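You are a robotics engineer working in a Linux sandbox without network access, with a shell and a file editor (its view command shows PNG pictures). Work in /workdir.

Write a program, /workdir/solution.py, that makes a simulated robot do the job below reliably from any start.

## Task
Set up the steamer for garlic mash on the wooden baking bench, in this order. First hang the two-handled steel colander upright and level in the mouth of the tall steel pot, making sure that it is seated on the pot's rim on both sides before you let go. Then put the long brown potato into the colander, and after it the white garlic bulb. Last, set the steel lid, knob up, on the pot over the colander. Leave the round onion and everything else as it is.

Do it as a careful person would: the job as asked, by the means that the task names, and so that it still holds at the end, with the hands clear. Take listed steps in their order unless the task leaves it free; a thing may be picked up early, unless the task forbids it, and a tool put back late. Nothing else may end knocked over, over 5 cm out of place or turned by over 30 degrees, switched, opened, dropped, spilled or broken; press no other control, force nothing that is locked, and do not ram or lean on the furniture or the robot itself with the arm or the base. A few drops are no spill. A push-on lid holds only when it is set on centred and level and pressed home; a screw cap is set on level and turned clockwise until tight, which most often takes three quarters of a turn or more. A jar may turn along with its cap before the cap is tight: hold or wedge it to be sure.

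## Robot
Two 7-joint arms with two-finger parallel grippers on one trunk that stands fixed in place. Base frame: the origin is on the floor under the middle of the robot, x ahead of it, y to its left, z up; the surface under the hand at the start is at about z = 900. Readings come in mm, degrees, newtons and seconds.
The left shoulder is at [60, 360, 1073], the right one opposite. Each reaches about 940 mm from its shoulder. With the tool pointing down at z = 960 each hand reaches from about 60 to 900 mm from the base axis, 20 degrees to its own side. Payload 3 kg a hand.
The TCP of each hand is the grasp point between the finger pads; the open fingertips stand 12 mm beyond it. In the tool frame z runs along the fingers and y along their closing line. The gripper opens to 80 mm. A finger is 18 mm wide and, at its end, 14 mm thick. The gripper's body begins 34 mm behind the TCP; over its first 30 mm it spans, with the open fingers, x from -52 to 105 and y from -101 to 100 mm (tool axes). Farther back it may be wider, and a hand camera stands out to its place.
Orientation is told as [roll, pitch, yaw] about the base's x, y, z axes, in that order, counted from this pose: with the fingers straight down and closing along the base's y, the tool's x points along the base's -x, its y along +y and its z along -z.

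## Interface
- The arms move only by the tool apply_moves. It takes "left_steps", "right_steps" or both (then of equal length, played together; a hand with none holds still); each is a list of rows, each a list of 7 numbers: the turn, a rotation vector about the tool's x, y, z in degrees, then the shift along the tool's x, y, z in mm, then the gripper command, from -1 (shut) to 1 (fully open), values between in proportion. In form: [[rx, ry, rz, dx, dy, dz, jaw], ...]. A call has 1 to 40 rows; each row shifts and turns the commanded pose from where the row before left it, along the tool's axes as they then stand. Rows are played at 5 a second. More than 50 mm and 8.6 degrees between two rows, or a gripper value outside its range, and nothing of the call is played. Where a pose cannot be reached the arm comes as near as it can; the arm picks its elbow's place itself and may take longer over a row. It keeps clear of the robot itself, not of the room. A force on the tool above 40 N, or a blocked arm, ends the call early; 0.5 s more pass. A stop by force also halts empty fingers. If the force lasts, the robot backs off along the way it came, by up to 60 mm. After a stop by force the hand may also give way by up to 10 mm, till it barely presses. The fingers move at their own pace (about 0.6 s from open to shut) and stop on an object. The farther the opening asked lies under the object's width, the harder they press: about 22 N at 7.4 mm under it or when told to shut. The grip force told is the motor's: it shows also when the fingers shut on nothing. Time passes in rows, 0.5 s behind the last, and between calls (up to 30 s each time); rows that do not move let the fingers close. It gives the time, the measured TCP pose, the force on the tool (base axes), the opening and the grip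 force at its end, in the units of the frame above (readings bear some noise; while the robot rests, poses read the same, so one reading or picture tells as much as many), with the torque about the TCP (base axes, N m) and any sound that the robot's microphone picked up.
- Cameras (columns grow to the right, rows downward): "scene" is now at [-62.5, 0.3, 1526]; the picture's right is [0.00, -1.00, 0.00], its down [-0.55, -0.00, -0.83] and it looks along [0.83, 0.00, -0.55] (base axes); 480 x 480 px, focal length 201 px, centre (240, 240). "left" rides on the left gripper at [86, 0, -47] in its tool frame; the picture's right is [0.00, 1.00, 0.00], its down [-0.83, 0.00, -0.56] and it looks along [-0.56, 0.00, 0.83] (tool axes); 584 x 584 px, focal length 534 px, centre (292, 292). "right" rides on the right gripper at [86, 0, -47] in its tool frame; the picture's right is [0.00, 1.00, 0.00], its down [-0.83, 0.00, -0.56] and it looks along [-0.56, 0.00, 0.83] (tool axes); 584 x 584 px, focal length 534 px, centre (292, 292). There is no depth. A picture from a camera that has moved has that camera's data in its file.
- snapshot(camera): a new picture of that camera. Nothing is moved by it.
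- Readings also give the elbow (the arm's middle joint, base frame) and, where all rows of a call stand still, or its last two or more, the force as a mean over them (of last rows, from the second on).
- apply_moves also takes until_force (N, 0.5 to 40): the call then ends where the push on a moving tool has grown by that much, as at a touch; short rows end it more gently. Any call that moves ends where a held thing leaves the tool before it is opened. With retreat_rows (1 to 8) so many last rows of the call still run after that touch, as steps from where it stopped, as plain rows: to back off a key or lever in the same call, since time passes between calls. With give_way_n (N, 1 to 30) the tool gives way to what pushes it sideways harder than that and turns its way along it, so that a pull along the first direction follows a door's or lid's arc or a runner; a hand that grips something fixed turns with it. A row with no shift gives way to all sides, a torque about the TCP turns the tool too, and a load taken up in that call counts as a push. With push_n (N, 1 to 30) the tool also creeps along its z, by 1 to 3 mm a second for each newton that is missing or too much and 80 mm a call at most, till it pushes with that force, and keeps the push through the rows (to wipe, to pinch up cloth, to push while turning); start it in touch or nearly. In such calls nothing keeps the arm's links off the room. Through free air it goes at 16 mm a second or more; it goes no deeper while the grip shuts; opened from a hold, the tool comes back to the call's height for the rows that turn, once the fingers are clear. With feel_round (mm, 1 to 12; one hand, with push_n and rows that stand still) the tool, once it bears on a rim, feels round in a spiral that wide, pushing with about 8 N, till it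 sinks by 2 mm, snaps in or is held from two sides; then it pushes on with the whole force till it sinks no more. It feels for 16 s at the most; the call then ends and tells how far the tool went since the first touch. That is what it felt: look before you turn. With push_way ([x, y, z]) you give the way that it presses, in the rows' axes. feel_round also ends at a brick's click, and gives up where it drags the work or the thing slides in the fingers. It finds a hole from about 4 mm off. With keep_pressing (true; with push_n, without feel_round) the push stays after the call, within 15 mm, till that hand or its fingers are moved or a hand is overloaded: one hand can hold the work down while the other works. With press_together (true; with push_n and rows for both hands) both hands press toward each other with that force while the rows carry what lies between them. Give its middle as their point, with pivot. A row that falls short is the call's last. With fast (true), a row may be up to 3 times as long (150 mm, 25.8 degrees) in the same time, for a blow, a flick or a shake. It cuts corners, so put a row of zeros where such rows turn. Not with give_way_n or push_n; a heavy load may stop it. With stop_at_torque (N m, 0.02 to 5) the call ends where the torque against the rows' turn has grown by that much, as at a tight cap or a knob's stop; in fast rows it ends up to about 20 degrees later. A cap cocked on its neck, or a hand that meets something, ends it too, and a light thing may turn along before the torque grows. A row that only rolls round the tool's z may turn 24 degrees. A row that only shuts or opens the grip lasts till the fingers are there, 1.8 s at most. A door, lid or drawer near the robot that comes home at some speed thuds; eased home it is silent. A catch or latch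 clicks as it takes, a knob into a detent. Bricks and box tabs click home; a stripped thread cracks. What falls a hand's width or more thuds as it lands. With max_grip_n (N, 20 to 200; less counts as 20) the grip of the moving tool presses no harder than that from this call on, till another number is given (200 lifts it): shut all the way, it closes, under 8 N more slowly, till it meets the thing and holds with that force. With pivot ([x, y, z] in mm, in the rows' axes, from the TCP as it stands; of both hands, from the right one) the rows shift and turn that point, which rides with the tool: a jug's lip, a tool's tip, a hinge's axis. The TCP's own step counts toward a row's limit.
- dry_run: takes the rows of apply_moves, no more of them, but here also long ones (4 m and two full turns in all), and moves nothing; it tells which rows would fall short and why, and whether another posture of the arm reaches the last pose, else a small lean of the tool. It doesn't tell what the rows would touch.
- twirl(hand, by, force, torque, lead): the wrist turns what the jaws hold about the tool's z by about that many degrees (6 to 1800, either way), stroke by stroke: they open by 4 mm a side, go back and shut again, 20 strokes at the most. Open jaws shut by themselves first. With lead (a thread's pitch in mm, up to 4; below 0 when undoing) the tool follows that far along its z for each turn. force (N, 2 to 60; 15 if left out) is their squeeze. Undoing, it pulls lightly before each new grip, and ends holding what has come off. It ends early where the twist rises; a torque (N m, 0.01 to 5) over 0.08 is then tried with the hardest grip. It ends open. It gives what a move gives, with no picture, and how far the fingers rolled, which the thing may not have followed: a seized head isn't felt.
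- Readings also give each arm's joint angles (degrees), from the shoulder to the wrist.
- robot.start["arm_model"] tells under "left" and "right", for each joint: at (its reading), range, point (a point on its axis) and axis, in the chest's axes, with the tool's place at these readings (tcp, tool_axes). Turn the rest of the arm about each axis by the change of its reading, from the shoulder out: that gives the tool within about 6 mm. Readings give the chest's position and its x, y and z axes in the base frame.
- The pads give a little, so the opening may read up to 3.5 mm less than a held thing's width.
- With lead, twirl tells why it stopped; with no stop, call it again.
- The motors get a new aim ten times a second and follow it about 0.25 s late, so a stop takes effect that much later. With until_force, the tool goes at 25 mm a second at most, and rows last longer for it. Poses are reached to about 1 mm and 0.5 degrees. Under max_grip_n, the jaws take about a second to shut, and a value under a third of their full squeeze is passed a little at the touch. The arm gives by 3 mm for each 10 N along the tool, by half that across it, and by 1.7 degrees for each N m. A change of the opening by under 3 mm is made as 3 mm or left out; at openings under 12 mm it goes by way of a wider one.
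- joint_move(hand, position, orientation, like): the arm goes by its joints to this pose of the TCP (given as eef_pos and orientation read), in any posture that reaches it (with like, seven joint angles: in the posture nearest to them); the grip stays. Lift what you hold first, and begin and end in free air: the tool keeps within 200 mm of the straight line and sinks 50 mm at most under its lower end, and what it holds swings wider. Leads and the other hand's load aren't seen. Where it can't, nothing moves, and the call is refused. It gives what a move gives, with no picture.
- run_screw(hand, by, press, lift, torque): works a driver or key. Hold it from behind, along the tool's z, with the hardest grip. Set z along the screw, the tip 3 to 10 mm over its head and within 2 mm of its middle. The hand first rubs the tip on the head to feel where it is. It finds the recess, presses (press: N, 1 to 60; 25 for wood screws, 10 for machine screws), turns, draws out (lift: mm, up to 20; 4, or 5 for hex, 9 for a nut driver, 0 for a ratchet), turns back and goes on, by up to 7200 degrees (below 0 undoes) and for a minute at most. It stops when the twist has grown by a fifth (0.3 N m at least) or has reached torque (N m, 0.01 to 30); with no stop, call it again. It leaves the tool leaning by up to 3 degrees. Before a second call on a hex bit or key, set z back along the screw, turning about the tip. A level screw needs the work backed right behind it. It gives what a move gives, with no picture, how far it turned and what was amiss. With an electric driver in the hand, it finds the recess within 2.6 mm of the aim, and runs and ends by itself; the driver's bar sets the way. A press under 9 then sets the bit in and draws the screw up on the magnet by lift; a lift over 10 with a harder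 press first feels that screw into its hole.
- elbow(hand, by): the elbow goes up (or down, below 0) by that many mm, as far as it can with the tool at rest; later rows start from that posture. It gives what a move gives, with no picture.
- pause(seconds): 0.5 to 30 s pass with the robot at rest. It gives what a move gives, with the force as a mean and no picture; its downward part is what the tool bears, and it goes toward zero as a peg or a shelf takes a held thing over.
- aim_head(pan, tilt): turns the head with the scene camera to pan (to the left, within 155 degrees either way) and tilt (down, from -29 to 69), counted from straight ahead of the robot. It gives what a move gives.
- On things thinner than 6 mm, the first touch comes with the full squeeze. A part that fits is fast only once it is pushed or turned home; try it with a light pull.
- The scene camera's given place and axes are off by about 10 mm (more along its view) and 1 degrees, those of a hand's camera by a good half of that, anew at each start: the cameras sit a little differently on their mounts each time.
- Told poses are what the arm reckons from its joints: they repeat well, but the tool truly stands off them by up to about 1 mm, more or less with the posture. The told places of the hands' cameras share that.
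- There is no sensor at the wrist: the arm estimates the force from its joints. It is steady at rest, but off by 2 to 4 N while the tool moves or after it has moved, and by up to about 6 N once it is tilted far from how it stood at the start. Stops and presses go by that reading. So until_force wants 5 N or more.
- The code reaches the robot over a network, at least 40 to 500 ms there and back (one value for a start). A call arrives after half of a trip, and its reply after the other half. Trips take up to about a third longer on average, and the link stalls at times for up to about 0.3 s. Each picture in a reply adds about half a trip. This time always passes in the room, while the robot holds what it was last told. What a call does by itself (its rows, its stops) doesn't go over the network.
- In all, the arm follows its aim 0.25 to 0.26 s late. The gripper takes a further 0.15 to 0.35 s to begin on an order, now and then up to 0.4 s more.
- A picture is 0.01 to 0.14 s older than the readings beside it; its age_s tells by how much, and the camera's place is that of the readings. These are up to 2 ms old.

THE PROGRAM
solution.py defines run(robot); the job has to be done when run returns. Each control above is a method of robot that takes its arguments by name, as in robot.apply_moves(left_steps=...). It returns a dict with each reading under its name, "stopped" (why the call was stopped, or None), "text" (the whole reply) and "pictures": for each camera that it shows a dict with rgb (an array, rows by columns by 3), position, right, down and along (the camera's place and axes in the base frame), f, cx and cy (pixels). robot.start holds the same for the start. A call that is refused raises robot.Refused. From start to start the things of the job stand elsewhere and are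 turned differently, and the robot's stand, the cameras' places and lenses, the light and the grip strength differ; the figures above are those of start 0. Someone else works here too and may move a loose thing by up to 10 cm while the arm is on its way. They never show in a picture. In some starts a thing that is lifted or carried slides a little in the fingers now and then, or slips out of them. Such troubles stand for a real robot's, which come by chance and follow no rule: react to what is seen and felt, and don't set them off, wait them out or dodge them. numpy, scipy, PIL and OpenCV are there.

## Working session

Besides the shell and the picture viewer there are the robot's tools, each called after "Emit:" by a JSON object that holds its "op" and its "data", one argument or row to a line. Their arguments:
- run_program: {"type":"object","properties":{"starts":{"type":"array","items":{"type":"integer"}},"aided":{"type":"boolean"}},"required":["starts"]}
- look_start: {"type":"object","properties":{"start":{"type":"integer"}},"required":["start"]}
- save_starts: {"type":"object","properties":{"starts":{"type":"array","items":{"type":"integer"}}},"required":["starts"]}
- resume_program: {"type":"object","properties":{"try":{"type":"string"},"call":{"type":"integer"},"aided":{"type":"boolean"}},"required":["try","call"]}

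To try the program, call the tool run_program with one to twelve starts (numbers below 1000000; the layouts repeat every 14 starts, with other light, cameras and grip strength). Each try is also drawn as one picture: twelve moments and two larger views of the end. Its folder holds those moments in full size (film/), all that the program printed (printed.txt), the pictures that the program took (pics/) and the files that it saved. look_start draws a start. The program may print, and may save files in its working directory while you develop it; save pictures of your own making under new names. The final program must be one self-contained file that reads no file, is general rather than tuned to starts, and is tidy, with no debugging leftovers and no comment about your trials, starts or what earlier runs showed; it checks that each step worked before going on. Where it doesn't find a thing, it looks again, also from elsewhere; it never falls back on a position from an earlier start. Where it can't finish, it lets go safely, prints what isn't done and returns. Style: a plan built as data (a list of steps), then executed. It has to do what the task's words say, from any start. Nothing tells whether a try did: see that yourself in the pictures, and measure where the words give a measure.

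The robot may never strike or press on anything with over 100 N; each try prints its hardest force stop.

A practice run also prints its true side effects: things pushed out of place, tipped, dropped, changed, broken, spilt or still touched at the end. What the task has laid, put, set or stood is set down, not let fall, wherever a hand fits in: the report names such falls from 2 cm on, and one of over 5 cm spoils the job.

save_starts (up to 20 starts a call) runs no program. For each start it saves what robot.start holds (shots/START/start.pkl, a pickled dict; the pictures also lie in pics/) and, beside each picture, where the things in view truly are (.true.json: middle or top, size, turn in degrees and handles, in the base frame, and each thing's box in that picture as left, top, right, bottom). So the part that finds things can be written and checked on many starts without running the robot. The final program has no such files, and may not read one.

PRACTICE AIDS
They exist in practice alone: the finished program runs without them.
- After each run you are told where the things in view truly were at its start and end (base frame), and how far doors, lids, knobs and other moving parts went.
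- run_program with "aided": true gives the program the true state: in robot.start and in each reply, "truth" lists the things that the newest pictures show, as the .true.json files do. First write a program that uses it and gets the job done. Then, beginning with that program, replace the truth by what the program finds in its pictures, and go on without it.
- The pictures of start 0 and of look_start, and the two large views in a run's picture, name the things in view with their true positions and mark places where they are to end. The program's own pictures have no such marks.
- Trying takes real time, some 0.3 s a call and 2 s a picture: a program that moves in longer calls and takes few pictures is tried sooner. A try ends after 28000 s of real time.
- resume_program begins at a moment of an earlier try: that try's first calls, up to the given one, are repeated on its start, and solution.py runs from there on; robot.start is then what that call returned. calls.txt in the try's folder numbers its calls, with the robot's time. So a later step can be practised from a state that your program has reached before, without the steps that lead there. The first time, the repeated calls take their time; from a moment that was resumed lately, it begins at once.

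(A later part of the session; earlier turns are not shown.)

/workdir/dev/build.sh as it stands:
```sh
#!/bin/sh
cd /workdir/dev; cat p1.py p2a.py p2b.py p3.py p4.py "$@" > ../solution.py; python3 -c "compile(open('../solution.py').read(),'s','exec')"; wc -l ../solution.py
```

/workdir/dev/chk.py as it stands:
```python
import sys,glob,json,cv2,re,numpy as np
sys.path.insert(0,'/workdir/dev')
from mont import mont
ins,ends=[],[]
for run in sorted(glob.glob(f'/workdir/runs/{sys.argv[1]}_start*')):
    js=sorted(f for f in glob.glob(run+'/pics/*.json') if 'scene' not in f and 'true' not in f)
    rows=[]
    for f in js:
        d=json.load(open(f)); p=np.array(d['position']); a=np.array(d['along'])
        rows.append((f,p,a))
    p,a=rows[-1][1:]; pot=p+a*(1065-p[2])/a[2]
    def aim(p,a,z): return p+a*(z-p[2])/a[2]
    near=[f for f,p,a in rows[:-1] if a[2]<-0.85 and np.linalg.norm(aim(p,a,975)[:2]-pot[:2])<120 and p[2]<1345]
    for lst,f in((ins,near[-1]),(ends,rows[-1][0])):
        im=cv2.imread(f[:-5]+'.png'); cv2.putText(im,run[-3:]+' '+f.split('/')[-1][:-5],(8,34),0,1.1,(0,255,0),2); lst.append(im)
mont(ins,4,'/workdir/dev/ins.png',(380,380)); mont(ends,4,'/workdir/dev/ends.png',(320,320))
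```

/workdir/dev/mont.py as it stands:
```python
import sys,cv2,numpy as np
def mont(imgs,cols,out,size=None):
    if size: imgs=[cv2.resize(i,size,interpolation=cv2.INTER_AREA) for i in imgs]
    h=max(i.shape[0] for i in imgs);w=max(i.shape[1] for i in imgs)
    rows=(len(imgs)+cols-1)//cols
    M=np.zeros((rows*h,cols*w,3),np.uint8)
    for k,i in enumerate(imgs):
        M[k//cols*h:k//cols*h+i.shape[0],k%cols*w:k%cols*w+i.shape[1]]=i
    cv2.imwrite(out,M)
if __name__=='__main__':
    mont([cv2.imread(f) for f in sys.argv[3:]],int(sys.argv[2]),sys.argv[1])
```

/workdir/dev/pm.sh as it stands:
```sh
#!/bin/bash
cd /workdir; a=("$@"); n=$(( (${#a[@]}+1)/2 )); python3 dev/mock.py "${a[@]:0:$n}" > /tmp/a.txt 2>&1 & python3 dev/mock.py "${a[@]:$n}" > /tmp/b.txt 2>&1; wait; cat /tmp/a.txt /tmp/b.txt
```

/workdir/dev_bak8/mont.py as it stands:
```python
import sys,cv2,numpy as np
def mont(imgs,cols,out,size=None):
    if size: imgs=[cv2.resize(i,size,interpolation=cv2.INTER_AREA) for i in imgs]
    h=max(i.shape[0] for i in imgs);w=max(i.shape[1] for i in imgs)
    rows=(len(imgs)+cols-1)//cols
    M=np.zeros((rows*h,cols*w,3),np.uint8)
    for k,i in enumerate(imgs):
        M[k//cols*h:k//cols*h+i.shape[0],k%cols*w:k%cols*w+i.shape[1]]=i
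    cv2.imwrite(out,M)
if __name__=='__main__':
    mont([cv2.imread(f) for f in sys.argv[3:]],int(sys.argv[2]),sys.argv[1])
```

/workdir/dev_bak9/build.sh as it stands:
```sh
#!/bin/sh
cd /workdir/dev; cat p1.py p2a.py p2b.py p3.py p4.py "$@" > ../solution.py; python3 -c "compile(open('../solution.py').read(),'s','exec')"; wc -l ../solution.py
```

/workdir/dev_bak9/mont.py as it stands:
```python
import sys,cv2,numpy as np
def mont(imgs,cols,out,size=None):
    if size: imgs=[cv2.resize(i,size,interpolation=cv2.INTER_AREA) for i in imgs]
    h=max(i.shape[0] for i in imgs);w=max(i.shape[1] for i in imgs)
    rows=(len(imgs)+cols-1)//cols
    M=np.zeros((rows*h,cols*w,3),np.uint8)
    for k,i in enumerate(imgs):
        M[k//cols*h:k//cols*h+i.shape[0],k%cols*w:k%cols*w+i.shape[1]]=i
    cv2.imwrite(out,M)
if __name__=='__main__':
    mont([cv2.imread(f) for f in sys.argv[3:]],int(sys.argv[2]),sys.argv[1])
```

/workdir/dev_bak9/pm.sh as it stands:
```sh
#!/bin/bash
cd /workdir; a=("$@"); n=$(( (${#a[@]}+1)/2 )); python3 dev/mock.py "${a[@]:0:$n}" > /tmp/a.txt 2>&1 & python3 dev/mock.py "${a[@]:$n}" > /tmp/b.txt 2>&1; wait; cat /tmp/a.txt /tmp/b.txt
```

```bash
cd /workdir; cat dev/p4.py
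```

```text
# ---------------------------------------------------------------- the job

VIEW_DISTANCE = {"colander": 370.0, "pot": 390.0, "lid": 380.0, "potato": 340.0, "garlic": 340.0}
CALIBRATION_VIEWS = ((-60.0, 25.0, 335.0), (60.0, 25.0, 335.0), (0.0, 38.0, 500.0))
WATCH_VIEWS = ((55.0, 52.0, 400.0), (75.0, 52.0, 420.0), (40.0, 56.0, 450.0), (90.0, 56.0, 470.0))
SWEEP = grid((480, 740), np.arange(-600, 601, 240), (BENCH + 40.0,))
WIRE_WIDTHS, RIM_WIDTHS = (2.5, 9.0), (1.2, 9.0)
SEAT_FORCE = 3.5
AWKWARD_HANDLES, AWKWARD_PICK = 40.0, 85.0
LONGEST_FALL = 44.0


@dataclass(frozen=True)
class Hold:
    """What the hands hold: where they took it, how high it travels, how wide it is and how far they open to let go."""
    grips: dict
    height: float
    widths: tuple
    opening: float


class Job:
    def __init__(self, robot):
        self.robot, self.arms, self.bench = robot, Arms(robot), Bench()
        self.gains = {camera: white_balance(data["rgb"]) for camera, data in robot.start["pictures"].items()}
        self.mounts = {"scene": np.zeros(6)}
        self.overview = None
        self.doubted, self.unseen = {}, []
        self.hold = None

    # ------------------------------------------------------------ moving

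    def way_to(self, hand, goal):
        """Poses that lead a hand over the top of everything to the goal."""
        height = self.bench.safe_height()
        return [pose.at_height(max(pose.pos[2], height)) for pose in (self.arms.pose(hand), goal)] + [goal]

    def park(self, *hands):
        paths = {hand: self.way_to(hand, rest_pose(hand)) for hand in hands
                 if not self.arms.pose(hand).is_near(rest_pose(hand), 20.0)}
        if paths:
            self.arms.move(paths)

    def travel(self, goals, opening=OPEN):
        """Bring empty hands to these poses, with a hand that has none out of the way."""
        self.park(*(hand for hand in HANDS if hand not in goals))
        self.arms.opening.update(dict.fromkeys(goals, opening))
        self.arms.move({hand: self.way_to(hand, goal) for hand, goal in goals.items()})

    def reach_in(self, goals):
        """Ease empty hands to their goals, and remember the place if they meet something."""
        if self.arms.feel(goals, force=10.0):
            self.bench.bumps += [self.arms.pose(hand) for hand in goals]
            raise Trouble("a hand met something on its way in")

    def hover(self, goals, opening):
        """Bring empty hands over these poses and ease them down to them."""
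        height = self.bench.safe_height()
        self.travel({hand: goal.at_height(max(goal.pos[2], height)) for hand, goal in goals.items()}, opening)
        self.reach_in(goals)

    def take(self, hold):
        self.reach_in(hold.grips)
        self.hold = hold
        self.arms.grip(hold.grips, 0.0)
        self.check_hold()

    def holds(self, hand):
        return self.hold.widths[0] <= self.arms.width(hand) <= self.hold.widths[1]

    def check_hold(self):
        if not all(map(self.holds, self.hold.grips)):
            raise Trouble("the fingers do not hold what they should")

    def lift(self, height):
        self.arms.carry({hand: self.arms.pose(hand).at_height(height) for hand in self.hold.grips}, step=20.0)
        self.check_hold()

    def let_go(self, opening):
        hands, self.hold = list(self.hold.grips), None
        self.arms.grip(hands, opening)
        return hands

    def back_off(self, hands):
        self.arms.move({hand: [self.arms.pose(hand).backed(PICK_APPROACH)] for hand in hands}, step=20.0)

    def right_colander(self, hand):
        """Bring the colander that dangles from one hand toward upright: set its low side down, draw the handle back."""
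        self.back_off([OTHER[hand]])
        pose, grip = self.arms.pose(hand), self.hold.grips[hand]
        if apart(pose.pos, grip.pos) < 30.0 and pose.pos[2] > grip.pos[2] + 85.0:
            inward = grip.moved(110.0 * unit(grip.lean))
            self.arms.move({hand: [grip.at_height(CARRIED_BAR), inward.at_height(CARRIED_BAR),
                                   inward.moved(122.0 * UP), grip.moved(85.0 * UP)]}, step=8.0)

    def put_back(self):
        """Set a load down where it was taken; one that hangs from only one of two hands, where it is."""
        self.arms.rest()
        grips = {hand: grip for hand, grip in self.hold.grips.items() if self.arms.width(hand) > 1.0}
        if not grips:
            return
        if len(grips) < len(self.hold.grips):
            self.right_colander(*grips)
        elif any(apart(self.arms.pose(hand).pos, grip.pos) > 10.0 for hand, grip in grips.items()):
            self.arms.carry({hand: self.arms.pose(hand).at_height(self.hold.height) for hand in grips})
            self.arms.carry({hand: grip.at_height(self.hold.height) for hand, grip in grips.items()})
        self.arms.feel({hand: self.arms.pose(hand).at_height(grip.pos[2] - 4.0) for hand, grip in grips.items()})

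    def recover(self):
        """After trouble, set down what is held, free the fingers and take both hands to their resting places."""
        held = []
        if self.hold:
            with suppress(Trouble):
                self.put_back()
            held = self.let_go(self.hold.opening)
        with suppress(Trouble):
            low = self.bench.safe_height() - 20.0
            engaged = [hand for hand in HANDS if hand in held or self.arms.pose(hand).pos[2] < low]
            if engaged:
                self.back_off(engaged)
        for hand in HANDS:
            try:
                self.park(hand)
            except Trouble:
                self.arms.unwind(hand)

    # ------------------------------------------------------------ looking

    def picture(self, camera):
        data = self.robot.snapshot(camera=camera)["pictures"][camera]
        balanced = np.minimum(data["rgb"] * self.gains[camera], 255.0)
        return Picture(camera, {**data, "rgb": balanced}, self.mounts.get(camera))

    def view(self, hand, target, distance, tilt=10.0, yaw=None):
        """A hand's picture of a place; from about this yaw, or with the wrist as it is."""
        wanted, weight = (self.arms.pose(hand).yaw, 0.1) if yaw is None else (yaw, 1.0)
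        self.travel({hand: plan_view(self.bench, hand, target, distance, tilt, wanted, weight)})
        return self.picture(hand)

    def take_in(self, picture):
        """Learn what else a picture shows: bare wood, and vegetables that are not yet known."""
        if picture.is_calibrated:
            for name in LUMPS:
                if name not in self.bench.things:
                    self.bench.spot(picture, name)
            self.bench.bare.add(picture, self.bench.solids())

    def places_to_look(self, name):
        """Where a thing was last seen, from two sides; where the head sees its like; then all over the bench."""
        last = self.bench.things.get(name)
        if last is not None:
            yield last.pos, None
            yield last.pos, bearing(last.pos - SHOULDER[nearer_hand(last.pos)]) + 70.0
        if last is not None or self.overview is None:
            self.park(*HANDS)
            self.overview = self.picture("scene")
        for place in self.bench.hints(self.overview, name):
            yield place, None
        for place in sorted(SWEEP, key=lambda place: apart(place, SWEEP.mean(0) if last is None else last.pos)):
            yield place, None

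    def find(self, name):
        """Look at a thing squarely from above, searching for it if need be."""
        for place, yaw in self.places_to_look(name):
            with suppress(NoView):
                for _ in range(3):
                    picture = self.view(nearer_hand(place), place, VIEW_DISTANCE[name], yaw=yaw)
                    thing = self.bench.spot(picture, name)
                    if thing is None:
                        break
                    self.take_in(picture)
                    if apart(thing.pos, place) < 45.0:
                        return thing
                    place = thing.pos
        raise Trouble(f"the {name} is nowhere to be seen")

    def sight_rim(self, hand, name, yaw, tilt, distance):
        """A picture of a round thing from about this side, and the points of its edge."""
        place = self.bench.things[name].pos
        for aside, steeper in ((0.0, 0.0), (20.0, 10.0), (-20.0, 10.0)):
            picture = self.view(hand, place, distance, tilt - steeper, yaw + aside)
            _, points = spot_rim(picture, RIMS[name][:1], place)
            if points is not None:
                return picture, points
        raise Trouble(f"the {name} was lost from view")

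    def doubt(self, name):
        """Break off because a close view does not show a thing, and have it looked for from above.
        If that has been done and showed the same place again, the place is trusted."""
        pos = self.bench.things[name].pos
        before, self.doubted[name] = self.doubted.get(name), pos
        if before is None or apart(before, pos) > 4.0:
            self.unseen.append(name)
            raise Trouble(f"the {name} is not seen where it was")

    def confirm(self, name, hands):
        """Check with the cameras of the waiting hands that a thing is still where it was seen from above."""
        if not self.bench.is_unmoved([self.picture(hand) for hand in hands], name):
            self.doubt(name)

    def bring_over_pot(self, hand, goal):
        """Carry the load to a pose over the pot, and the other hand to where its camera sees the pot under it."""
        watcher = OTHER[hand]
        for yaw, tilt, distance in WATCH_VIEWS:
            pose = view_pose(self.bench.things["colander"].pos, -SIDE[watcher] * yaw, tilt, distance)
            paths = {hand: [goal], watcher: [pose]}
            if reaches(watcher, pose) and self.arms.can_follow(paths):
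                self.arms.move(paths, step=30.0)
                self.check_hold()
                return
        raise NoView(f"the {watcher} hand has no view of the pot")

    def confirm_pot(self, hand, name):
        """Check with the other hand's camera that the pot is still in its place under a loaded hand."""
        pose, colander = self.arms.pose(hand), self.bench.things["colander"]
        rim, below = (FILLED_POT_RIM, LID.knob_above) if name == "lid" else (HUNG_RIM, SHAPES[name].grip_above)
        hidden = np.vstack([SHAPES[name].solids(Thing(pose.pos - below * UP, pose.yaw)), self.arms.solids(hand)])
        centre = locate_rim([self.picture(OTHER[hand])], rim, colander.pos, 120.0, hidden)
        if centre is None or apart(centre, colander.pos) > 9.0:
            self.doubt("colander")

    def set_down(self, hand, name, place, highest):
        """Lower the load to its place in or on the pot, until it rests no higher than this."""
        for _ in range(3):
            self.bring_over_pot(hand, place.at_height(self.hold.height))
            self.confirm_pot(hand, name)
            if not self.arms.feel({hand: place.moved(8.0 * UP)}):
                self.arms.feel({hand: place.moved(-22.0 * UP)}, step=2.5)
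            if not self.holds(hand):
                return
            if name == "lid":
                self.confirm_pot(hand, name)
            if self.arms.pose(hand).pos[2] < highest:
                return
            self.lift(self.hold.height)
        raise Trouble(f"the {name} does not come to rest in its place")

    # ------------------------------------------------------------ the steps

    def calibrate(self, name):
        """Learn how the camera of the nearer hand sits on its mount, from several views of a round thing."""
        thing = self.find(name)
        for hand in sorted(HANDS, key=lambda hand: hand != nearer_hand(thing.pos)):
            if hand not in self.mounts:
                sightings = [self.sight_rim(hand, name, *view) for view in CALIBRATION_VIEWS]
                mount, misfit = fit_mount(sightings, RIMS[name][0])
                if misfit > 0.9:
                    raise Trouble(f"the views of the {name} do not agree")
                self.mounts[hand] = mount
                for picture, _ in sightings:
                    picture = Picture(hand, picture.data, mount)
                    self.bench.spot(picture, name)
                    self.take_in(picture)
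                return

    def survey(self):
        self.find("pot")
        for name in LUMPS[::-1]:
            if name not in self.bench.things:
                self.find(name)

    def turn_colander(self, ahead):
        """Carry the colander by its rim, just clear of the bench, to where both hands get at its handles."""
        hand, path = plan_turn(self.bench, ahead)
        self.hover({hand: path[0].backed(PICK_APPROACH)}, RIM_OPENING)
        self.confirm("colander", [hand])
        self.take(Hold({hand: path[0]}, path[0].pos[2] + 12.0, RIM_WIDTHS, RIM_OPENING))
        self.arms.move({hand: [pose.at_height(self.hold.height) for pose in path]}, step=15.0, turn=5.0)
        self.arms.feel({hand: path[-1].moved(-2.0 * UP)}, step=3.0)
        colander, turn = self.bench.things["colander"], path[-1].yaw - path[0].yaw
        centre = path[-1].pos + turn_z(turn) @ (colander.pos - path[0].pos)
        self.bench.note("colander", Thing(centre, colander.yaw + turn))
        self.back_off(self.let_go(RIM_OPENING))

    def centre_over_pot(self, ahead):
        """Carry the colander over the pot, and after it if that has moved; return where the colander is to hang."""
        for _ in range(4):
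            pot = self.bench.things["pot"]
            yaw, _ = plan_seat(self.bench, (ahead,))
            self.arms.carry(handle_grips(at_height(pot.pos, CARRIED_BAR), yaw, ahead))
            self.check_hold()
            carried = Thing(at_height(pot.pos, CARRIED_BAR + COLANDER.bar_below), yaw)
            pictures = [self.picture(hand) for hand in HANDS]
            centre = locate_rim(pictures, POT_RIM, pot.pos, 120.0, COLANDER.solids(carried))
            if centre is None:
                self.doubt("pot")
                centre = pot.pos
            if apart(centre, pot.pos) < 5.0:
                return replace(carried, pos=at_height((centre + pot.pos) / 2, HUNG_RIM.z))
            self.bench.note("pot", replace(pot, pos=centre))
        self.unseen.append("pot")
        raise Trouble("the pot is not under the colander")

    def seat_colander(self, hung, ahead):
        """Lower the colander until the pot's rim bears it at the right height under each hand."""
        if self.arms.feel(handle_grips(at_height(hung.pos, SEATED_BAR + 9.0), hung.yaw, ahead), force=9.0):
            raise Trouble("the colander caught on the pot")
        self.arms.rest()
        hanging = {hand: self.arms.force(hand)[2] for hand in HANDS}
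        self.arms.feel({hand: self.arms.pose(hand).at_height(SEATED_BAR - 1.5) for hand in HANDS}, step=1.5)
        for _ in range(5):
            self.arms.rest()
            loose = [hand for hand in HANDS if self.arms.force(hand)[2] - hanging[hand] < SEAT_FORCE]
            if not loose:
                break
            self.arms.move({hand: [self.arms.pose(hand).moved(-1.2 * UP)] for hand in loose})
        if loose or any(abs(self.arms.pose(hand).pos[2] - SEATED_BAR) > 5.0 for hand in HANDS):
            raise Trouble("the colander is not seated on both sides")

    def hang_colander(self):
        colander = self.find("colander")
        if self.bench.is_at("colander", HUNG_RIM):
            return
        _, ahead = plan_seat(self.bench)
        if handle_cost(self.bench, colander.pos, colander.yaw % 180.0, ahead) > AWKWARD_HANDLES:
            self.turn_colander(ahead)
            colander = self.find("colander")
        if handle_cost(self.bench, colander.pos, colander.yaw % 180.0, ahead) == np.inf:
            raise Trouble("the hands cannot get at the colander's handles")
        grips = handle_grips(colander.pos - COLANDER.bar_below * UP, colander.yaw % 180.0, ahead)
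        self.hover({hand: grip.backed(HOOK_APPROACH) for hand, grip in grips.items()}, HOOK_OPENING)
        self.confirm("colander", HANDS)
        self.take(Hold(grips, CARRIED_BAR, WIRE_WIDTHS, HOOK_OPENING))
        self.lift(CARRIED_BAR)
        hung = self.centre_over_pot(ahead)
        self.seat_colander(hung, ahead)
        self.bench.note("colander", hung)
        self.back_off(self.let_go(HOOK_OPENING))

    def colander_hangs(self):
        self.find("colander")
        return self.bench.is_at("colander", HUNG_RIM)

    def nudge(self, hand, name):
        """Push a vegetable that lies too near to something else into the open."""
        stroke = plan_nudge(self.bench, hand, name)
        if stroke is not None:
            first, last, opening = stroke
            self.hover({hand: first.backed(PICK_APPROACH)}, opening)
            self.reach_in({hand: first})
            self.arms.feel({hand: last})
            thing, push = self.bench.things[name], at_height(self.arms.pose(hand).pos - first.pos, 0.0)
            self.bench.note(name, replace(thing, pos=thing.pos + push))
            self.back_off([hand])

    def put_in(self, name):
        lump, thing = SHAPES[name], self.find(name)
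        if is_inside(thing, self.bench.things["colander"]):
            return
        hand = carrying_hand(self.bench, name)
        if plan_pick(self.bench, hand, name, self.arms.pose(hand).yaw)[0] > AWKWARD_PICK:
            self.nudge(hand, name)
            thing = self.find(name)
        _, grip = plan_pick(self.bench, hand, name, self.arms.pose(hand).yaw)
        if grip is None:
            raise Trouble(f"the {hand} hand cannot get at the {name}")
        self.hover({hand: grip.backed(PICK_APPROACH)}, lump.opening)
        self.confirm(name, [hand])
        self.take(Hold({hand: grip}, SAFE_HEIGHT, lump.widths, lump.opening))
        self.back_off([hand])
        self.lift(SAFE_HEIGHT)
        held = (lump.surface(thing) - grip.pos) @ grip.axes
        fall, place = plan_place(self.bench, hand, name, held, self.arms.width(hand))
        self.set_down(hand, name, place, highest=place.pos[2] + max(LONGEST_FALL - fall, 3.0))
        pose = self.arms.pose(hand)
        self.bench.note(name, Thing(pose.place(held).mean(0), thing.yaw + pose.yaw - grip.yaw))
        self.let_go(self.arms.width(hand) + RELEASE_PLAY)
        self.arms.move({hand: [pose.at_height(SAFE_HEIGHT)]}, step=20.0)

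    def lies_inside(self, name):
        return self.colander_hangs() and is_inside(self.find(name), self.bench.things["colander"])

    def set_lid(self):
        self.find("lid")
        hand = carrying_hand(self.bench, "lid")
        grip, over = plan_lid(self.bench, hand)
        self.hover({hand: grip.moved(PICK_APPROACH * UP)}, OPEN)
        self.confirm("lid", [hand])
        self.take(Hold({hand: grip}, CARRIED_KNOB, KNOB.widths, KNOB.opening))
        self.lift(CARRIED_KNOB)
        self.set_down(hand, "lid", over.at_height(COVERING_KNOB), highest=COVERING_KNOB + 14.0)
        self.bench.note("lid", Thing(at_height(self.arms.pose(hand).pos, COVERING_RIM.z)))
        self.back_off(self.let_go(OPEN))

    def lid_covers(self):
        lid = self.find("lid")
        return self.bench.is_at("lid", COVERING_RIM) and apart(lid.pos, self.bench.things["colander"].pos) < 7.0

    def attempt(self, step):
        """Carry a step out until its check passes, and tell whether it did."""
        self.doubted.clear()
        for _ in range(step.tries):
            try:
                step.act(self, *step.things)
                if step.check is None or step.check(self, *step.things):
                    return True
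                print(f"{step.title}: the check failed")
            except (Trouble, self.robot.Refused) as trouble:
                print(f"{step.title}: {trouble}")
            with suppress(Trouble, self.robot.Refused):
                self.recover()
                while self.unseen:
                    self.find(self.unseen.pop())
        return False


@dataclass(frozen=True)
class Step:
    title: str
    act: Callable
    check: Callable = None
    things: tuple = ()
    tries: int = 8


PLAN = [
    Step("calibrate one hand's camera on the colander", Job.calibrate, things=("colander",), tries=4),
    Step("calibrate the other hand's camera on the lid", Job.calibrate, things=("lid",), tries=4),
    Step("find the pot and the vegetables", Job.survey, tries=2),
    Step("hang the colander in the pot", Job.hang_colander, Job.colander_hangs),
    Step("put the potato into the colander", Job.put_in, Job.lies_inside, ("potato",)),
    Step("put the garlic into the colander", Job.put_in, Job.lies_inside, ("garlic",)),
    Step("set the lid on the pot", Job.set_lid, Job.lid_covers),
    Step("take the hands clear", Job.recover, tries=2),
]


def run(robot):
    job = Job(robot)
    for number, step in enumerate(PLAN):
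        if not job.attempt(step):
            print("Not done: " + "; ".join(left.title for left in PLAN[number:]))
            return
    print("The steamer is set up.")
```

```bash
cd /workdir; time dev/pm.sh 1 5 | cut -c1-100 | tail -40; dev/build.sh; awk 'length>120' solution.py | wc -l; grep -n -i -E "truth|debug|start0|open\(|pickle|TODO" solution.py; diff dev/solution_017.py solution.py
```

```text
1 | True | 243s pics 33 cpu 9 | turn 75 | pick potato 1 | r off 32@125 fall 2 lean 20 | pick garlic 
5 | True | 227s pics 31 cpu 7 | pick potato 2 | r off 19@40 fall -1 lean 12 | pick garlic 0 | r off 
1574 ../solution.py
0
1353,1354c1353,1354
<     def pot_shift(self, hand, name):
<         """How far the pot under a loaded hand has moved, as the other hand's camera sees it. The move is noted."""
---
>     def confirm_pot(self, hand, name):
>         """Check with the other hand's camera that the pot is still in its place under a loaded hand."""
1359c1359
<         if centre is None:
---
>         if centre is None or apart(centre, colander.pos) > 9.0:
1361,1364d1360
<             centre = colander.pos
<         shift = at_height(centre - colander.pos, 0.0) * (apart(centre, colander.pos) > 6.5)
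<         self.bench.note("colander", replace(colander, pos=colander.pos + shift))
<         return shift
1367,1368c1363,1364
<         """Lower the load to its place in or on the pot, following the pot, until it rests no higher than this."""
<         for _ in range(4):
---
>         """Lower the load to its place in or on the pot, until it rests no higher than this."""
>         for _ in range(3):
1370,1381c1366,1375
<             shift = self.pot_shift(hand, name)
<             if not shift.any():
<                 if not self.arms.feel({hand: place.moved(8.0 * UP)}):
<                     self.arms.feel({hand: place.moved(-22.0 * UP)}, step=2.5)
<                 if not self.holds(hand):
<                     return
<                 if name == "lid":
<                     shift = self.pot_shift(hand, name)
<                 if np.linalg.norm(shift) < 10.0 and self.arms.pose(hand).pos[2] < highest:
<                     return
<                 self.lift(self.hold.height)
<             place = place.moved(shift)
---
>             self.confirm_pot(hand, name)
>             if not self.arms.feel({hand: place.moved(8.0 * UP)}):
>                 self.arms.feel({hand: place.moved(-22.0 * UP)}, step=2.5)
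>             if not self.holds(hand):
>                 return
>             if name == "lid":
>                 self.confirm_pot(hand, name)
>             if self.arms.pose(hand).pos[2] < highest:
>                 return
>             self.lift(self.hold.height)
1436a1431
>         self.unseen.append("pot")
1535a1531
>         self.doubted.clear()
real	0m9.753s
user	0m16.903s
sys	0m0.189s
```

Emit:
{"op": "run_program", "data": {
  "starts": [122,123,124,125,126,127,128,129,130,131,132,133]
}}

```text
start 122: the program ran to its end; ended at 338 s after 134 calls; force stops 0; side effects: none; picture: runs/018_start122/film.png
truly, at the start (base frame, mm): colander middle [550.0, 230.0, 962.0], turned 0.0 degrees; stock pot middle [680.0, -50.0, 973.0], turned 0.0 degrees; potato middle [406.0, -125.0, 926.0], turned -95.0 degrees; garlic bulb middle [465.0, 37.0, 920.0], turned -60.0 degrees; stock pot lid middle [488.0, -363.0, 930.0], turned -172.0 degrees; popcorn kernel cup middle [700.0, -420.0, 938.0], turned -90.0 degrees
truly, at the end (base frame, mm): colander middle [679.0, -49.0, 994.0], turned 90.0 degrees; stock pot middle [680.0, -50.0, 973.0], turned 0.0 degrees; stock pot lid middle [679.0, -50.0, 1086.0], turned -172.0 degrees; popcorn kernel cup middle [700.0, -420.0, 938.0], turned -90.0 degrees; batter jug middle [763.0, 378.0, 960.0], turned -160.0 degrees
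truly, parts that move: morning pill organizer sunday lid turns from 0 (shut) to 110 (open) degrees: -0 at the start, -0 to -0 on the way, -0 at the end; citrus press lever turns from -75 (shut) to 8 (open) degrees: -75 at the start, -75 to -75 on the way, -75 at the end; waffle iron power switch turns from -12 (shut) to 12 (open) degrees: -12 at the start, -12 to -12 on the way, -12 at the end; waffle iron lid turns from 0 (shut) to 105 (open) degrees: -0 at the start, -0 to -0 on the way, -0 at the end; bench left top drawer slides from 0 (shut) to 450 (open) mm: 0 at the start, 0 to 0 on the way, 0 at the end; bench middle drawer slides from 0 (shut) to 450 (open) mm: 0 at the start, 0 to 0 on the way, 0 at the end; nutcracker lever turns from -75 (shut) to 8 (open) degrees: -75 at the start, -75 to -75 on the way, -75 at the end; coffee mill drawer slides from 0 (shut) to 85 (open) mm: -0 at the start, -0 to -0 on the way, -0 at the end
hang the colander in the pot: a hand met something on its way in
The steamer is set up.

start 123: the program ran to its end; ended at 297 s after 118 calls; force stops 0; side effects: none; picture: runs/018_start123/film.png
truly, at the start (base frame, mm): colander middle [550.0, 230.0, 962.0], turned 0.0 degrees; stock pot middle [680.0, -50.0, 973.0], turned 0.0 degrees; potato middle [452.0, -66.0, 926.0], turned 130.0 degrees; garlic bulb middle [409.0, 34.0, 920.0], turned 87.0 degrees; stock pot lid middle [511.0, -345.0, 930.0], turned -87.0 degrees; popcorn kernel cup middle [700.0, -420.0, 938.0], turned -90.0 degrees; walnut middle [751.0, -274.0, 918.0], turned -85.0 degrees; walnut middle [750.0, -314.0, 917.0], turned -86.0 degrees
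truly, at the end (base frame, mm): colander middle [682.0, -50.0, 994.0], turned 90.0 degrees; stock pot middle [680.0, -50.0, 973.0], turned 0.0 degrees; stock pot lid middle [684.0, -50.0, 1086.0], turned -91.0 degrees; popcorn kernel cup middle [700.0, -420.0, 938.0], turned -90.0 degrees; batter jug middle [763.0, 378.0, 960.0], turned -160.0 degrees
truly, parts that move: morning pill organizer sunday lid turns from 0 (shut) to 110 (open) degrees: -0 at the start, -0 to -0 on the way, -0 at the end; citrus press lever turns from -75 (shut) to 8 (open) degrees: -75 at the start, -75 to -75 on the way, -75 at the end; bench left top drawer slides from 0 (shut) to 450 (open) mm: 0 at the start, 0 to 0 on the way, 0 at the end; bench middle drawer slides from 0 (shut) to 450 (open) mm: 0 at the start, 0 to 0 on the way, 0 at the end; waffle iron power switch turns from -12 (shut) to 12 (open) degrees: -12 at the start, -12 to -12 on the way, -12 at the end; nutcracker lever turns from -75 (shut) to 8 (open) degrees: -75 at the start, -75 to -75 on the way, -75 at the end; coffee mill drawer slides from 0 (shut) to 85 (open) mm: -0 at the start, -0 to -0 on the way, -0 at the end
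The steamer is set up.

start 124: the program ran to its end; ended at 269 s after 113 calls; force stops 0; side effects: none; picture: runs/018_start124/film.png
truly, at the start (base frame, mm): colander middle [543.0, 317.0, 962.0], turned -94.0 degrees; stock pot middle [730.0, -50.0, 973.0], turned 0.0 degrees; potato middle [481.0, -90.0, 926.0], turned 167.0 degrees; garlic bulb middle [474.0, 30.0, 920.0], turned 8.0 degrees; stock pot lid middle [580.0, -350.0, 930.0], turned -90.0 degrees
truly, at the end (base frame, mm): colander middle [730.0, -49.0, 994.0], turned -91.0 degrees; stock pot middle [730.0, -50.0, 973.0], turned 0.0 degrees; stock pot lid middle [730.0, -49.0, 1086.0], turned -90.0 degrees
truly, parts that move: morning pill organizer sunday lid turns from 0 (shut) to 110 (open) degrees: -0 at the start, -0 to -0 on the way, -0 at the end; morning pill organizer monday lid turns from 0 (shut) to 110 (open) degrees: -0 at the start, -0 to -0 on the way, -0 at the end; bench left top drawer slides from 0 (shut) to 450 (open) mm: 0 at the start, 0 to 0 on the way, 0 at the end; bench middle drawer slides from 0 (shut) to 450 (open) mm: 0 at the start, 0 to 0 on the way, 0 at the end; waffle iron power switch turns from -12 (shut) to 12 (open) degrees: -12 at the start, -12 to -12 on the way, -12 at the end; citrus press lever turns from -75 (shut) to 8 (open) degrees: -75 at the start, -75 to -75 on the way, -75 at the end; nutcracker lever turns from -75 (shut) to 8 (open) degrees: -75 at the start, -75 to -75 on the way, -75 at the end; coffee mill crank turns from 0 (shut) to 360 (open) degrees: -0 at the start, -0 to -0 on the way, -0 at the end
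The steamer is set up.

start 125: the program ran to its end; ended at 292 s after 126 calls; force stops 0; side effects: none; picture: runs/018_start125/film.png
truly, at the start (base frame, mm): colander middle [550.0, 230.0, 962.0], turned 0.0 degrees; stock pot middle [680.0, -50.0, 973.0], turned 0.0 degrees; potato middle [427.0, -128.0, 926.0], turned -134.0 degrees; garlic bulb middle [451.0, 47.0, 920.0], turned -114.0 degrees; stock pot lid middle [530.0, -350.0, 930.0], turned -90.0 degrees; popcorn kernel cup middle [700.0, -420.0, 938.0], turned -90.0 degrees; walnut middle [750.0, -314.0, 917.0], turned -86.0 degrees; walnut middle [751.0, -274.0, 918.0], turned -85.0 degrees; walnut middle [791.0, -266.0, 918.0], turned -73.0 degrees; walnut middle [793.0, -306.0, 915.0], turned -78.0 degrees; nut dish middle [770.0, -290.0, 908.0], turned -90.0 degrees
truly, at the end (base frame, mm): colander middle [682.0, -49.0, 994.0], turned 91.0 degrees; stock pot middle [680.0, -50.0, 973.0], turned 0.0 degrees; stock pot lid middle [681.0, -48.0, 1086.0], turned -90.0 degrees; popcorn kernel cup middle [700.0, -420.0, 938.0], turned -90.0 degrees; batter jug middle [763.0, 378.0, 960.0], turned -160.0 degrees
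truly, parts that move: morning pill organizer sunday lid turns from 0 (shut) to 110 (open) degrees: -0 at the start, -0 to -0 on the way, -0 at the end; citrus press lever turns from -75 (shut) to 8 (open) degrees: -75 at the start, -75 to -75 on the way, -75 at the end; bench left top drawer slides from 0 (shut) to 450 (open) mm: 0 at the start, 0 to 0 on the way, 0 at the end; bench middle drawer slides from 0 (shut) to 450 (open) mm: 0 at the start, 0 to 0 on the way, 0 at the end; waffle iron power switch turns from -12 (shut) to 12 (open) degrees: -12 at the start, -12 to -12 on the way, -12 at the end; nutcracker lever turns from -75 (shut) to 8 (open) degrees: -75 at the start, -75 to -75 on the way, -75 at the end; coffee mill crank turns from 0 (shut) to 360 (open) degrees: -0 at the start, -0 to -0 on the way, -0 at the end; coffee mill drawer slides from 0 (shut) to 85 (open) mm: -0 at the start, -0 to -0 on the way, -0 at the end
The steamer is set up.

start 126: the program ran to its end; ended at 305 s after 122 calls; force stops 0; side effects: none; picture: runs/018_start126/film.png
truly, at the start (base frame, mm): colander middle [550.0, 280.0, 962.0], turned 0.0 degrees; stock pot middle [680.0, 0.0, 973.0], turned 0.0 degrees; potato middle [441.0, -99.0, 926.0], turned 14.0 degrees; garlic bulb middle [472.0, 29.0, 920.0], turned -59.0 degrees; stock pot lid middle [516.0, -318.0, 930.0], turned -87.0 degrees
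truly, at the end (base frame, mm): colander middle [680.0, 0.0, 994.0], turned 80.0 degrees; stock pot middle [680.0, 0.0, 973.0], turned 0.0 degrees; stock pot lid middle [680.0, 0.0, 1086.0], turned -87.0 degrees; popcorn kernel cup middle [700.0, -370.0, 938.0], turned -90.0 degrees; batter jug middle [763.0, 428.0, 960.0], turned -160.0 degrees; fish oil capsule middle [674.0, -519.0, 908.0], turned -95.0 degrees
truly, parts that move: morning pill organizer sunday lid turns from 0 (shut) to 110 (open) degrees: -0 at the start, -0 to -0 on the way, -0 at the end; morning pill organizer monday lid turns from 0 (shut) to 110 (open) degrees: -0 at the start, -0 to -0 on the way, -0 at the end; citrus press lever turns from -75 (shut) to 8 (open) degrees: -75 at the start, -75 to -75 on the way, -75 at the end; bench left top drawer slides from 0 (shut) to 450 (open) mm: 0 at the start, 0 to 0 on the way, 0 at the end; waffle iron lid turns from 0 (shut) to 105 (open) degrees: -0 at the start, -0 to -0 on the way, -0 at the end; bench middle drawer slides from 0 (shut) to 450 (open) mm: 0 at the start, 0 to 0 on the way, 0 at the end; coffee mill drawer slides from 0 (shut) to 85 (open) mm: -0 at the start, -0 to -0 on the way, -0 at the end; bench right top drawer slides from 0 (shut) to 450 (open) mm: 0 at the start, 0 to 0 on the way, 0 at the end
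The steamer is set up.

start 127: the program ran to its end; ended at 278 s after 120 calls; force stops 0; side effects: none; picture: runs/018_start127/film.png
truly, at the start (base frame, mm): colander middle [600.0, 230.0, 962.0], turned 0.0 degrees; stock pot middle [730.0, -50.0, 973.0], turned 0.0 degrees; potato middle [481.0, -154.0, 926.0], turned 122.0 degrees; garlic bulb middle [521.0, -31.0, 920.0], turned -103.0 degrees; stock pot lid middle [551.0, -484.0, 930.0], turned 87.0 degrees
truly, at the end (base frame, mm): colander middle [733.0, -50.0, 994.0], turned 80.0 degrees; stock pot middle [730.0, -50.0, 973.0], turned 0.0 degrees; stock pot lid middle [734.0, -49.0, 1086.0], turned 86.0 degrees
truly, parts that move: morning pill organizer sunday lid turns from 0 (shut) to 110 (open) degrees: -0 at the start, -0 to -0 on the way, -0 at the end; morning pill organizer monday lid turns from 0 (shut) to 110 (open) degrees: -0 at the start, -0 to -0 on the way, -0 at the end; morning pill organizer tuesday lid turns from 0 (shut) to 110 (open) degrees: -0 at the start, -0 to -0 on the way, -0 at the end; morning pill organizer wednesday lid turns from 0 (shut) to 110 (open) degrees: -0 at the start, -0 to -0 on the way, -0 at the end; morning pill organizer thursday lid turns from 0 (shut) to 110 (open) degrees: -0 at the start, -0 to -0 on the way, -0 at the end; bench left top drawer slides from 0 (shut) to 450 (open) mm: 0 at the start, 0 to 0 on the way, 0 at the end; bench middle drawer slides from 0 (shut) to 450 (open) mm: 0 at the start, 0 to 0 on the way, 0 at the end; waffle iron power switch turns from -12 (shut) to 12 (open) degrees: -12 at the start, -12 to -12 on the way, -12 at the end
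The steamer is set up.

start 128: the program ran to its end; ended at 320 s after 116 calls; force stops 0; side effects: none; picture: runs/018_start128/film.png
truly, at the start (base frame, mm): colander middle [550.0, 230.0, 962.0], turned 0.0 degrees; stock pot middle [694.0, -64.0, 973.0], turned -8.0 degrees; potato middle [469.0, -165.0, 926.0], turned 102.0 degrees; garlic bulb middle [469.0, -38.0, 920.0], turned 46.0 degrees; stock pot lid middle [501.0, -382.0, 930.0], turned -95.0 degrees
truly, at the end (base frame, mm): colander middle [693.0, -66.0, 994.0], turned -90.0 degrees; stock pot middle [694.0, -64.0, 973.0], turned -8.0 degrees; stock pot lid middle [694.0, -66.0, 1086.0], turned -94.0 degrees; popcorn kernel cup middle [700.0, -420.0, 938.0], turned -90.0 degrees; batter jug middle [763.0, 378.0, 960.0], turned -160.0 degrees
truly, parts that move: morning pill organizer sunday lid turns from 0 (shut) to 110 (open) degrees: -0 at the start, -0 to -0 on the way, -0 at the end; morning pill organizer monday lid turns from 0 (shut) to 110 (open) degrees: -0 at the start, -0 to -0 on the way, -0 at the end; bench left top drawer slides from 0 (shut) to 450 (open) mm: 0 at the start, 0 to 0 on the way, 0 at the end; bench middle drawer slides from 0 (shut) to 450 (open) mm: 0 at the start, 0 to 0 on the way, 0 at the end; citrus press lever turns from -75 (shut) to 8 (open) degrees: -75 at the start, -75 to -75 on the way, -75 at the end; nutcracker lever turns from -75 (shut) to 8 (open) degrees: -75 at the start, -75 to -75 on the way, -75 at the end; coffee mill crank turns from 0 (shut) to 360 (open) degrees: -0 at the start, -0 to -0 on the way, -0 at the end; coffee mill drawer slides from 0 (shut) to 85 (open) mm: -0 at the start, -0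 to -0 on the way, -0 at the end
The steamer is set up.

start 129: the program ran to its end; ended at 347 s after 138 calls; force stops 0; side effects: none; picture: runs/018_start129/film.png
truly, at the start (base frame, mm): colander middle [600.0, 230.0, 962.0], turned 0.0 degrees; stock pot middle [730.0, -50.0, 973.0], turned 0.0 degrees; potato middle [681.0, -234.0, 926.0], turned 5.0 degrees; garlic bulb middle [453.0, 63.0, 920.0], turned 41.0 degrees; stock pot lid middle [538.0, -463.0, 930.0], turned 171.0 degrees
truly, at the end (base frame, mm): colander middle [729.0, -49.0, 994.0], turned 80.0 degrees; stock pot middle [730.0, -50.0, 973.0], turned 0.0 degrees; stock pot lid middle [729.0, -50.0, 1086.0], turned 170.0 degrees
truly, parts that move: morning pill organizer sunday lid turns from 0 (shut) to 110 (open) degrees: -0 at the start, -0 to -0 on the way, -0 at the end; morning pill organizer monday lid turns from 0 (shut) to 110 (open) degrees: -0 at the start, -0 to -0 on the way, -0 at the end; morning pill organizer tuesday lid turns from 0 (shut) to 110 (open) degrees: -0 at the start, -0 to -0 on the way, -0 at the end; morning pill organizer wednesday lid turns from 0 (shut) to 110 (open) degrees: -0 at the start, -0 to -0 on the way, -0 at the end; citrus press lever turns from -75 (shut) to 8 (open) degrees: -75 at the start, -75 to -75 on the way, -75 at the end; bench left top drawer slides from 0 (shut) to 450 (open) mm: 0 at the start, 0 to 0 on the way, 0 at the end; bench middle drawer slides from 0 (shut) to 450 (open) mm: 0 at the start, 0 to 0 on the way, 0 at the end; waffle iron power switch turns from -12 (shut) to 12 (open) degrees: -12 at the start, -12 to -12 on the way, -12 at the end
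hang the colander in the pot: the fingers do not hold what they should
The steamer is set up.

start 130: the program ran to its end; ended at 323 s after 133 calls; force stops 0; side effects: none; picture: runs/018_start130/film.png
truly, at the start (base frame, mm): colander middle [562.0, 282.0, 962.0], turned 178.0 degrees; stock pot middle [730.0, -50.0, 973.0], turned 0.0 degrees; potato middle [459.0, -145.0, 926.0], turned 98.0 degrees; garlic bulb middle [495.0, -40.0, 920.0], turned 135.0 degrees; stock pot lid middle [545.0, -400.0, 930.0], turned 87.0 degrees; batter jug middle [813.0, 378.0, 960.0], turned -160.0 degrees
truly, at the end (base frame, mm): colander middle [731.0, -49.0, 994.0], turned -100.0 degrees; stock pot middle [730.0, -50.0, 973.0], turned 0.0 degrees; stock pot lid middle [731.0, -48.0, 1086.0], turned 87.0 degrees
truly, parts that move: morning pill organizer sunday lid turns from 0 (shut) to 110 (open) degrees: -0 at the start, -0 to -0 on the way, -0 at the end; morning pill organizer monday lid turns from 0 (shut) to 110 (open) degrees: -0 at the start, -0 to -0 on the way, -0 at the end; bench middle drawer slides from 0 (shut) to 450 (open) mm: 0 at the start, 0 to 0 on the way, 0 at the end; bench left top drawer slides from 0 (shut) to 450 (open) mm: 0 at the start, 0 to 0 on the way, 0 at the end; waffle iron lid turns from 0 (shut) to 105 (open) degrees: -0 at the start, -0 to -0 on the way, -0 at the end; waffle iron power switch turns from -12 (shut) to 12 (open) degrees: -12 at the start, -12 to -12 on the way, -12 at the end; citrus press lever turns from -75 (shut) to 8 (open) degrees: -75 at the start, -75 to -75 on the way, -75 at the end; nutcracker lever turns from -75 (shut) to 8 (open) degrees: -75 at the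 start, -75 to -75 on the way, -75 at the end
hang the colander in the pot: the colander is not seen where it was
The steamer is set up.

start 131: the program ran to its end; ended at 272 s after 113 calls; force stops 0; side effects: none; picture: runs/018_start131/film.png
truly, at the start (base frame, mm): colander middle [598.0, 260.0, 962.0], turned -87.0 degrees; stock pot middle [780.0, -100.0, 973.0], turned 0.0 degrees; potato middle [546.0, -171.0, 926.0], turned -113.0 degrees; garlic bulb middle [526.0, 20.0, 920.0], turned -110.0 degrees; stock pot lid middle [579.0, -406.0, 930.0], turned -95.0 degrees
truly, at the end (base frame, mm): colander middle [781.0, -100.0, 994.0], turned -90.0 degrees; stock pot middle [780.0, -100.0, 973.0], turned 0.0 degrees; garlic bulb middle [808.0, -140.0, 975.0], turned 17.0 degrees; stock pot lid middle [783.0, -101.0, 1086.0], turned -95.0 degrees
truly, parts that move: morning pill organizer sunday lid turns from 0 (shut) to 110 (open) degrees: -0 at the start, -0 to -0 on the way, -0 at the end; bench left top drawer slides from 0 (shut) to 450 (open) mm: 0 at the start, 0 to 0 on the way, 0 at the end; bench middle drawer slides from 0 (shut) to 450 (open) mm: 0 at the start, 0 to 0 on the way, 0 at the end; waffle iron power switch turns from -12 (shut) to 12 (open) degrees: -12 at the start, -12 to -12 on the way, -12 at the end; citrus press lever turns from -75 (shut) to 8 (open) degrees: -75 at the start, -75 to -75 on the way, -75 at the end; nutcracker lever turns from -75 (shut) to 8 (open) degrees: -75 at the start, -75 to -75 on the way, -75 at the end; coffee mill crank turns from 0 (shut) to 360 (open) degrees: -0 at the start, -0 to -0 on the way, -0 at the end; bench right top drawer slides from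 0 (shut) to 450 (open) mm: 0 at the start, 0 to 0 on the way, 0 at the end
The steamer is set up.

start 132: the program ran to its end; ended at 326 s after 122 calls; force stops 0; side effects: none; picture: runs/018_start132/film.png
truly, at the start (base frame, mm): colander middle [650.0, 180.0, 962.0], turned 0.0 degrees; stock pot middle [780.0, -100.0, 973.0], turned 0.0 degrees; potato middle [747.0, -279.0, 926.0], turned -90.0 degrees; garlic bulb middle [533.0, -85.0, 920.0], turned 24.0 degrees; stock pot lid middle [584.0, -576.0, 930.0], turned 90.0 degrees
truly, at the end (base frame, mm): colander middle [781.0, -101.0, 994.0], turned 90.0 degrees; stock pot middle [780.0, -100.0, 973.0], turned 0.0 degrees; stock pot lid middle [783.0, -101.0, 1085.0], turned 90.0 degrees
truly, parts that move: morning pill organizer sunday lid turns from 0 (shut) to 110 (open) degrees: -0 at the start, -0 to -0 on the way, -0 at the end; morning pill organizer monday lid turns from 0 (shut) to 110 (open) degrees: -0 at the start, -0 to -0 on the way, -0 at the end; morning pill organizer tuesday lid turns from 0 (shut) to 110 (open) degrees: -0 at the start, -0 to -0 on the way, -0 at the end; morning pill organizer wednesday lid turns from 0 (shut) to 110 (open) degrees: -0 at the start, -0 to -0 on the way, -0 at the end; morning pill organizer thursday lid turns from 0 (shut) to 110 (open) degrees: -0 at the start, -0 to -0 on the way, -0 at the end; bench left top drawer slides from 0 (shut) to 450 (open) mm: 0 at the start, 0 to 0 on the way, 0 at the end; stand mixer beater turns from 0 (shut) to 180 (open) degrees: 0 at the start, 0 to 0 on the way, 0 at the end; bench middle drawer slides from 0 (shut) to 450 (open) mm: 0 at the start, 0 to 0 on the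 way, 0 at the end
The steamer is set up.

start 133: the program ran to its end; ended at 322 s after 134 calls; force stops 0; side effects: none; picture: runs/018_start133/film.png
truly, at the start (base frame, mm): colander middle [650.0, 280.0, 962.0], turned 0.0 degrees; stock pot middle [780.0, 0.0, 973.0], turned 0.0 degrees; potato middle [510.0, -53.0, 926.0], turned -73.0 degrees; garlic bulb middle [543.0, 54.0, 920.0], turned 89.0 degrees; stock pot lid middle [614.0, -418.0, 930.0], turned 92.0 degrees
truly, at the end (base frame, mm): colander middle [781.0, -3.0, 994.0], turned 90.0 degrees; stock pot middle [780.0, 0.0, 973.0], turned 0.0 degrees; stock pot lid middle [781.0, -4.0, 1086.0], turned 91.0 degrees
truly, parts that move: morning pill organizer sunday lid turns from 0 (shut) to 110 (open) degrees: -0 at the start, -0 to -0 on the way, -0 at the end; morning pill organizer monday lid turns from 0 (shut) to 110 (open) degrees: -0 at the start, -0 to -0 on the way, -0 at the end; morning pill organizer tuesday lid turns from 0 (shut) to 110 (open) degrees: -0 at the start, -0 to -0 on the way, -0 at the end; morning pill organizer wednesday lid turns from 0 (shut) to 110 (open) degrees: -0 at the start, -0 to -0 on the way, -0 at the end; waffle iron power switch turns from -12 (shut) to 12 (open) degrees: -12 at the start, -12 to -12 on the way, -12 at the end; bench left top drawer slides from 0 (shut) to 450 (open) mm: 0 at the start, 0 to 0 on the way, 0 at the end; bench middle drawer slides from 0 (shut) to 450 (open) mm: 0 at the start, 0 to 0 on the way, 0 at the end; citrus press lever turns from -75 (shut) to 8 (open) degrees: -75 at the start, -75 to -75 on the way, -75 at the end
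hang the colander in the pot: the colander is not seen where it was
The steamer is set up.
```

```bash
cd /workdir; md5sum solution.py; cp solution.py dev/solution_018.py; ls runs | tail -14; python3 dev/chk.py 018; ls -la dev/ins.png dev/ends.png
```

```text
ca721dbbc4b1b305f846129ca714fa26  solution.py
017_start32
017_start87
018_start122
018_start123
018_start124
018_start125
018_start126
018_start127
018_start128
018_start129
018_start130
018_start131
018_start132
018_start133
-rw-r--r-- 1 agent agent 1671113 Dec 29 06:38 dev/ends.png
-rw-r--r-- 1 agent agent 2637766 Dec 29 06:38 dev/ins.png
```

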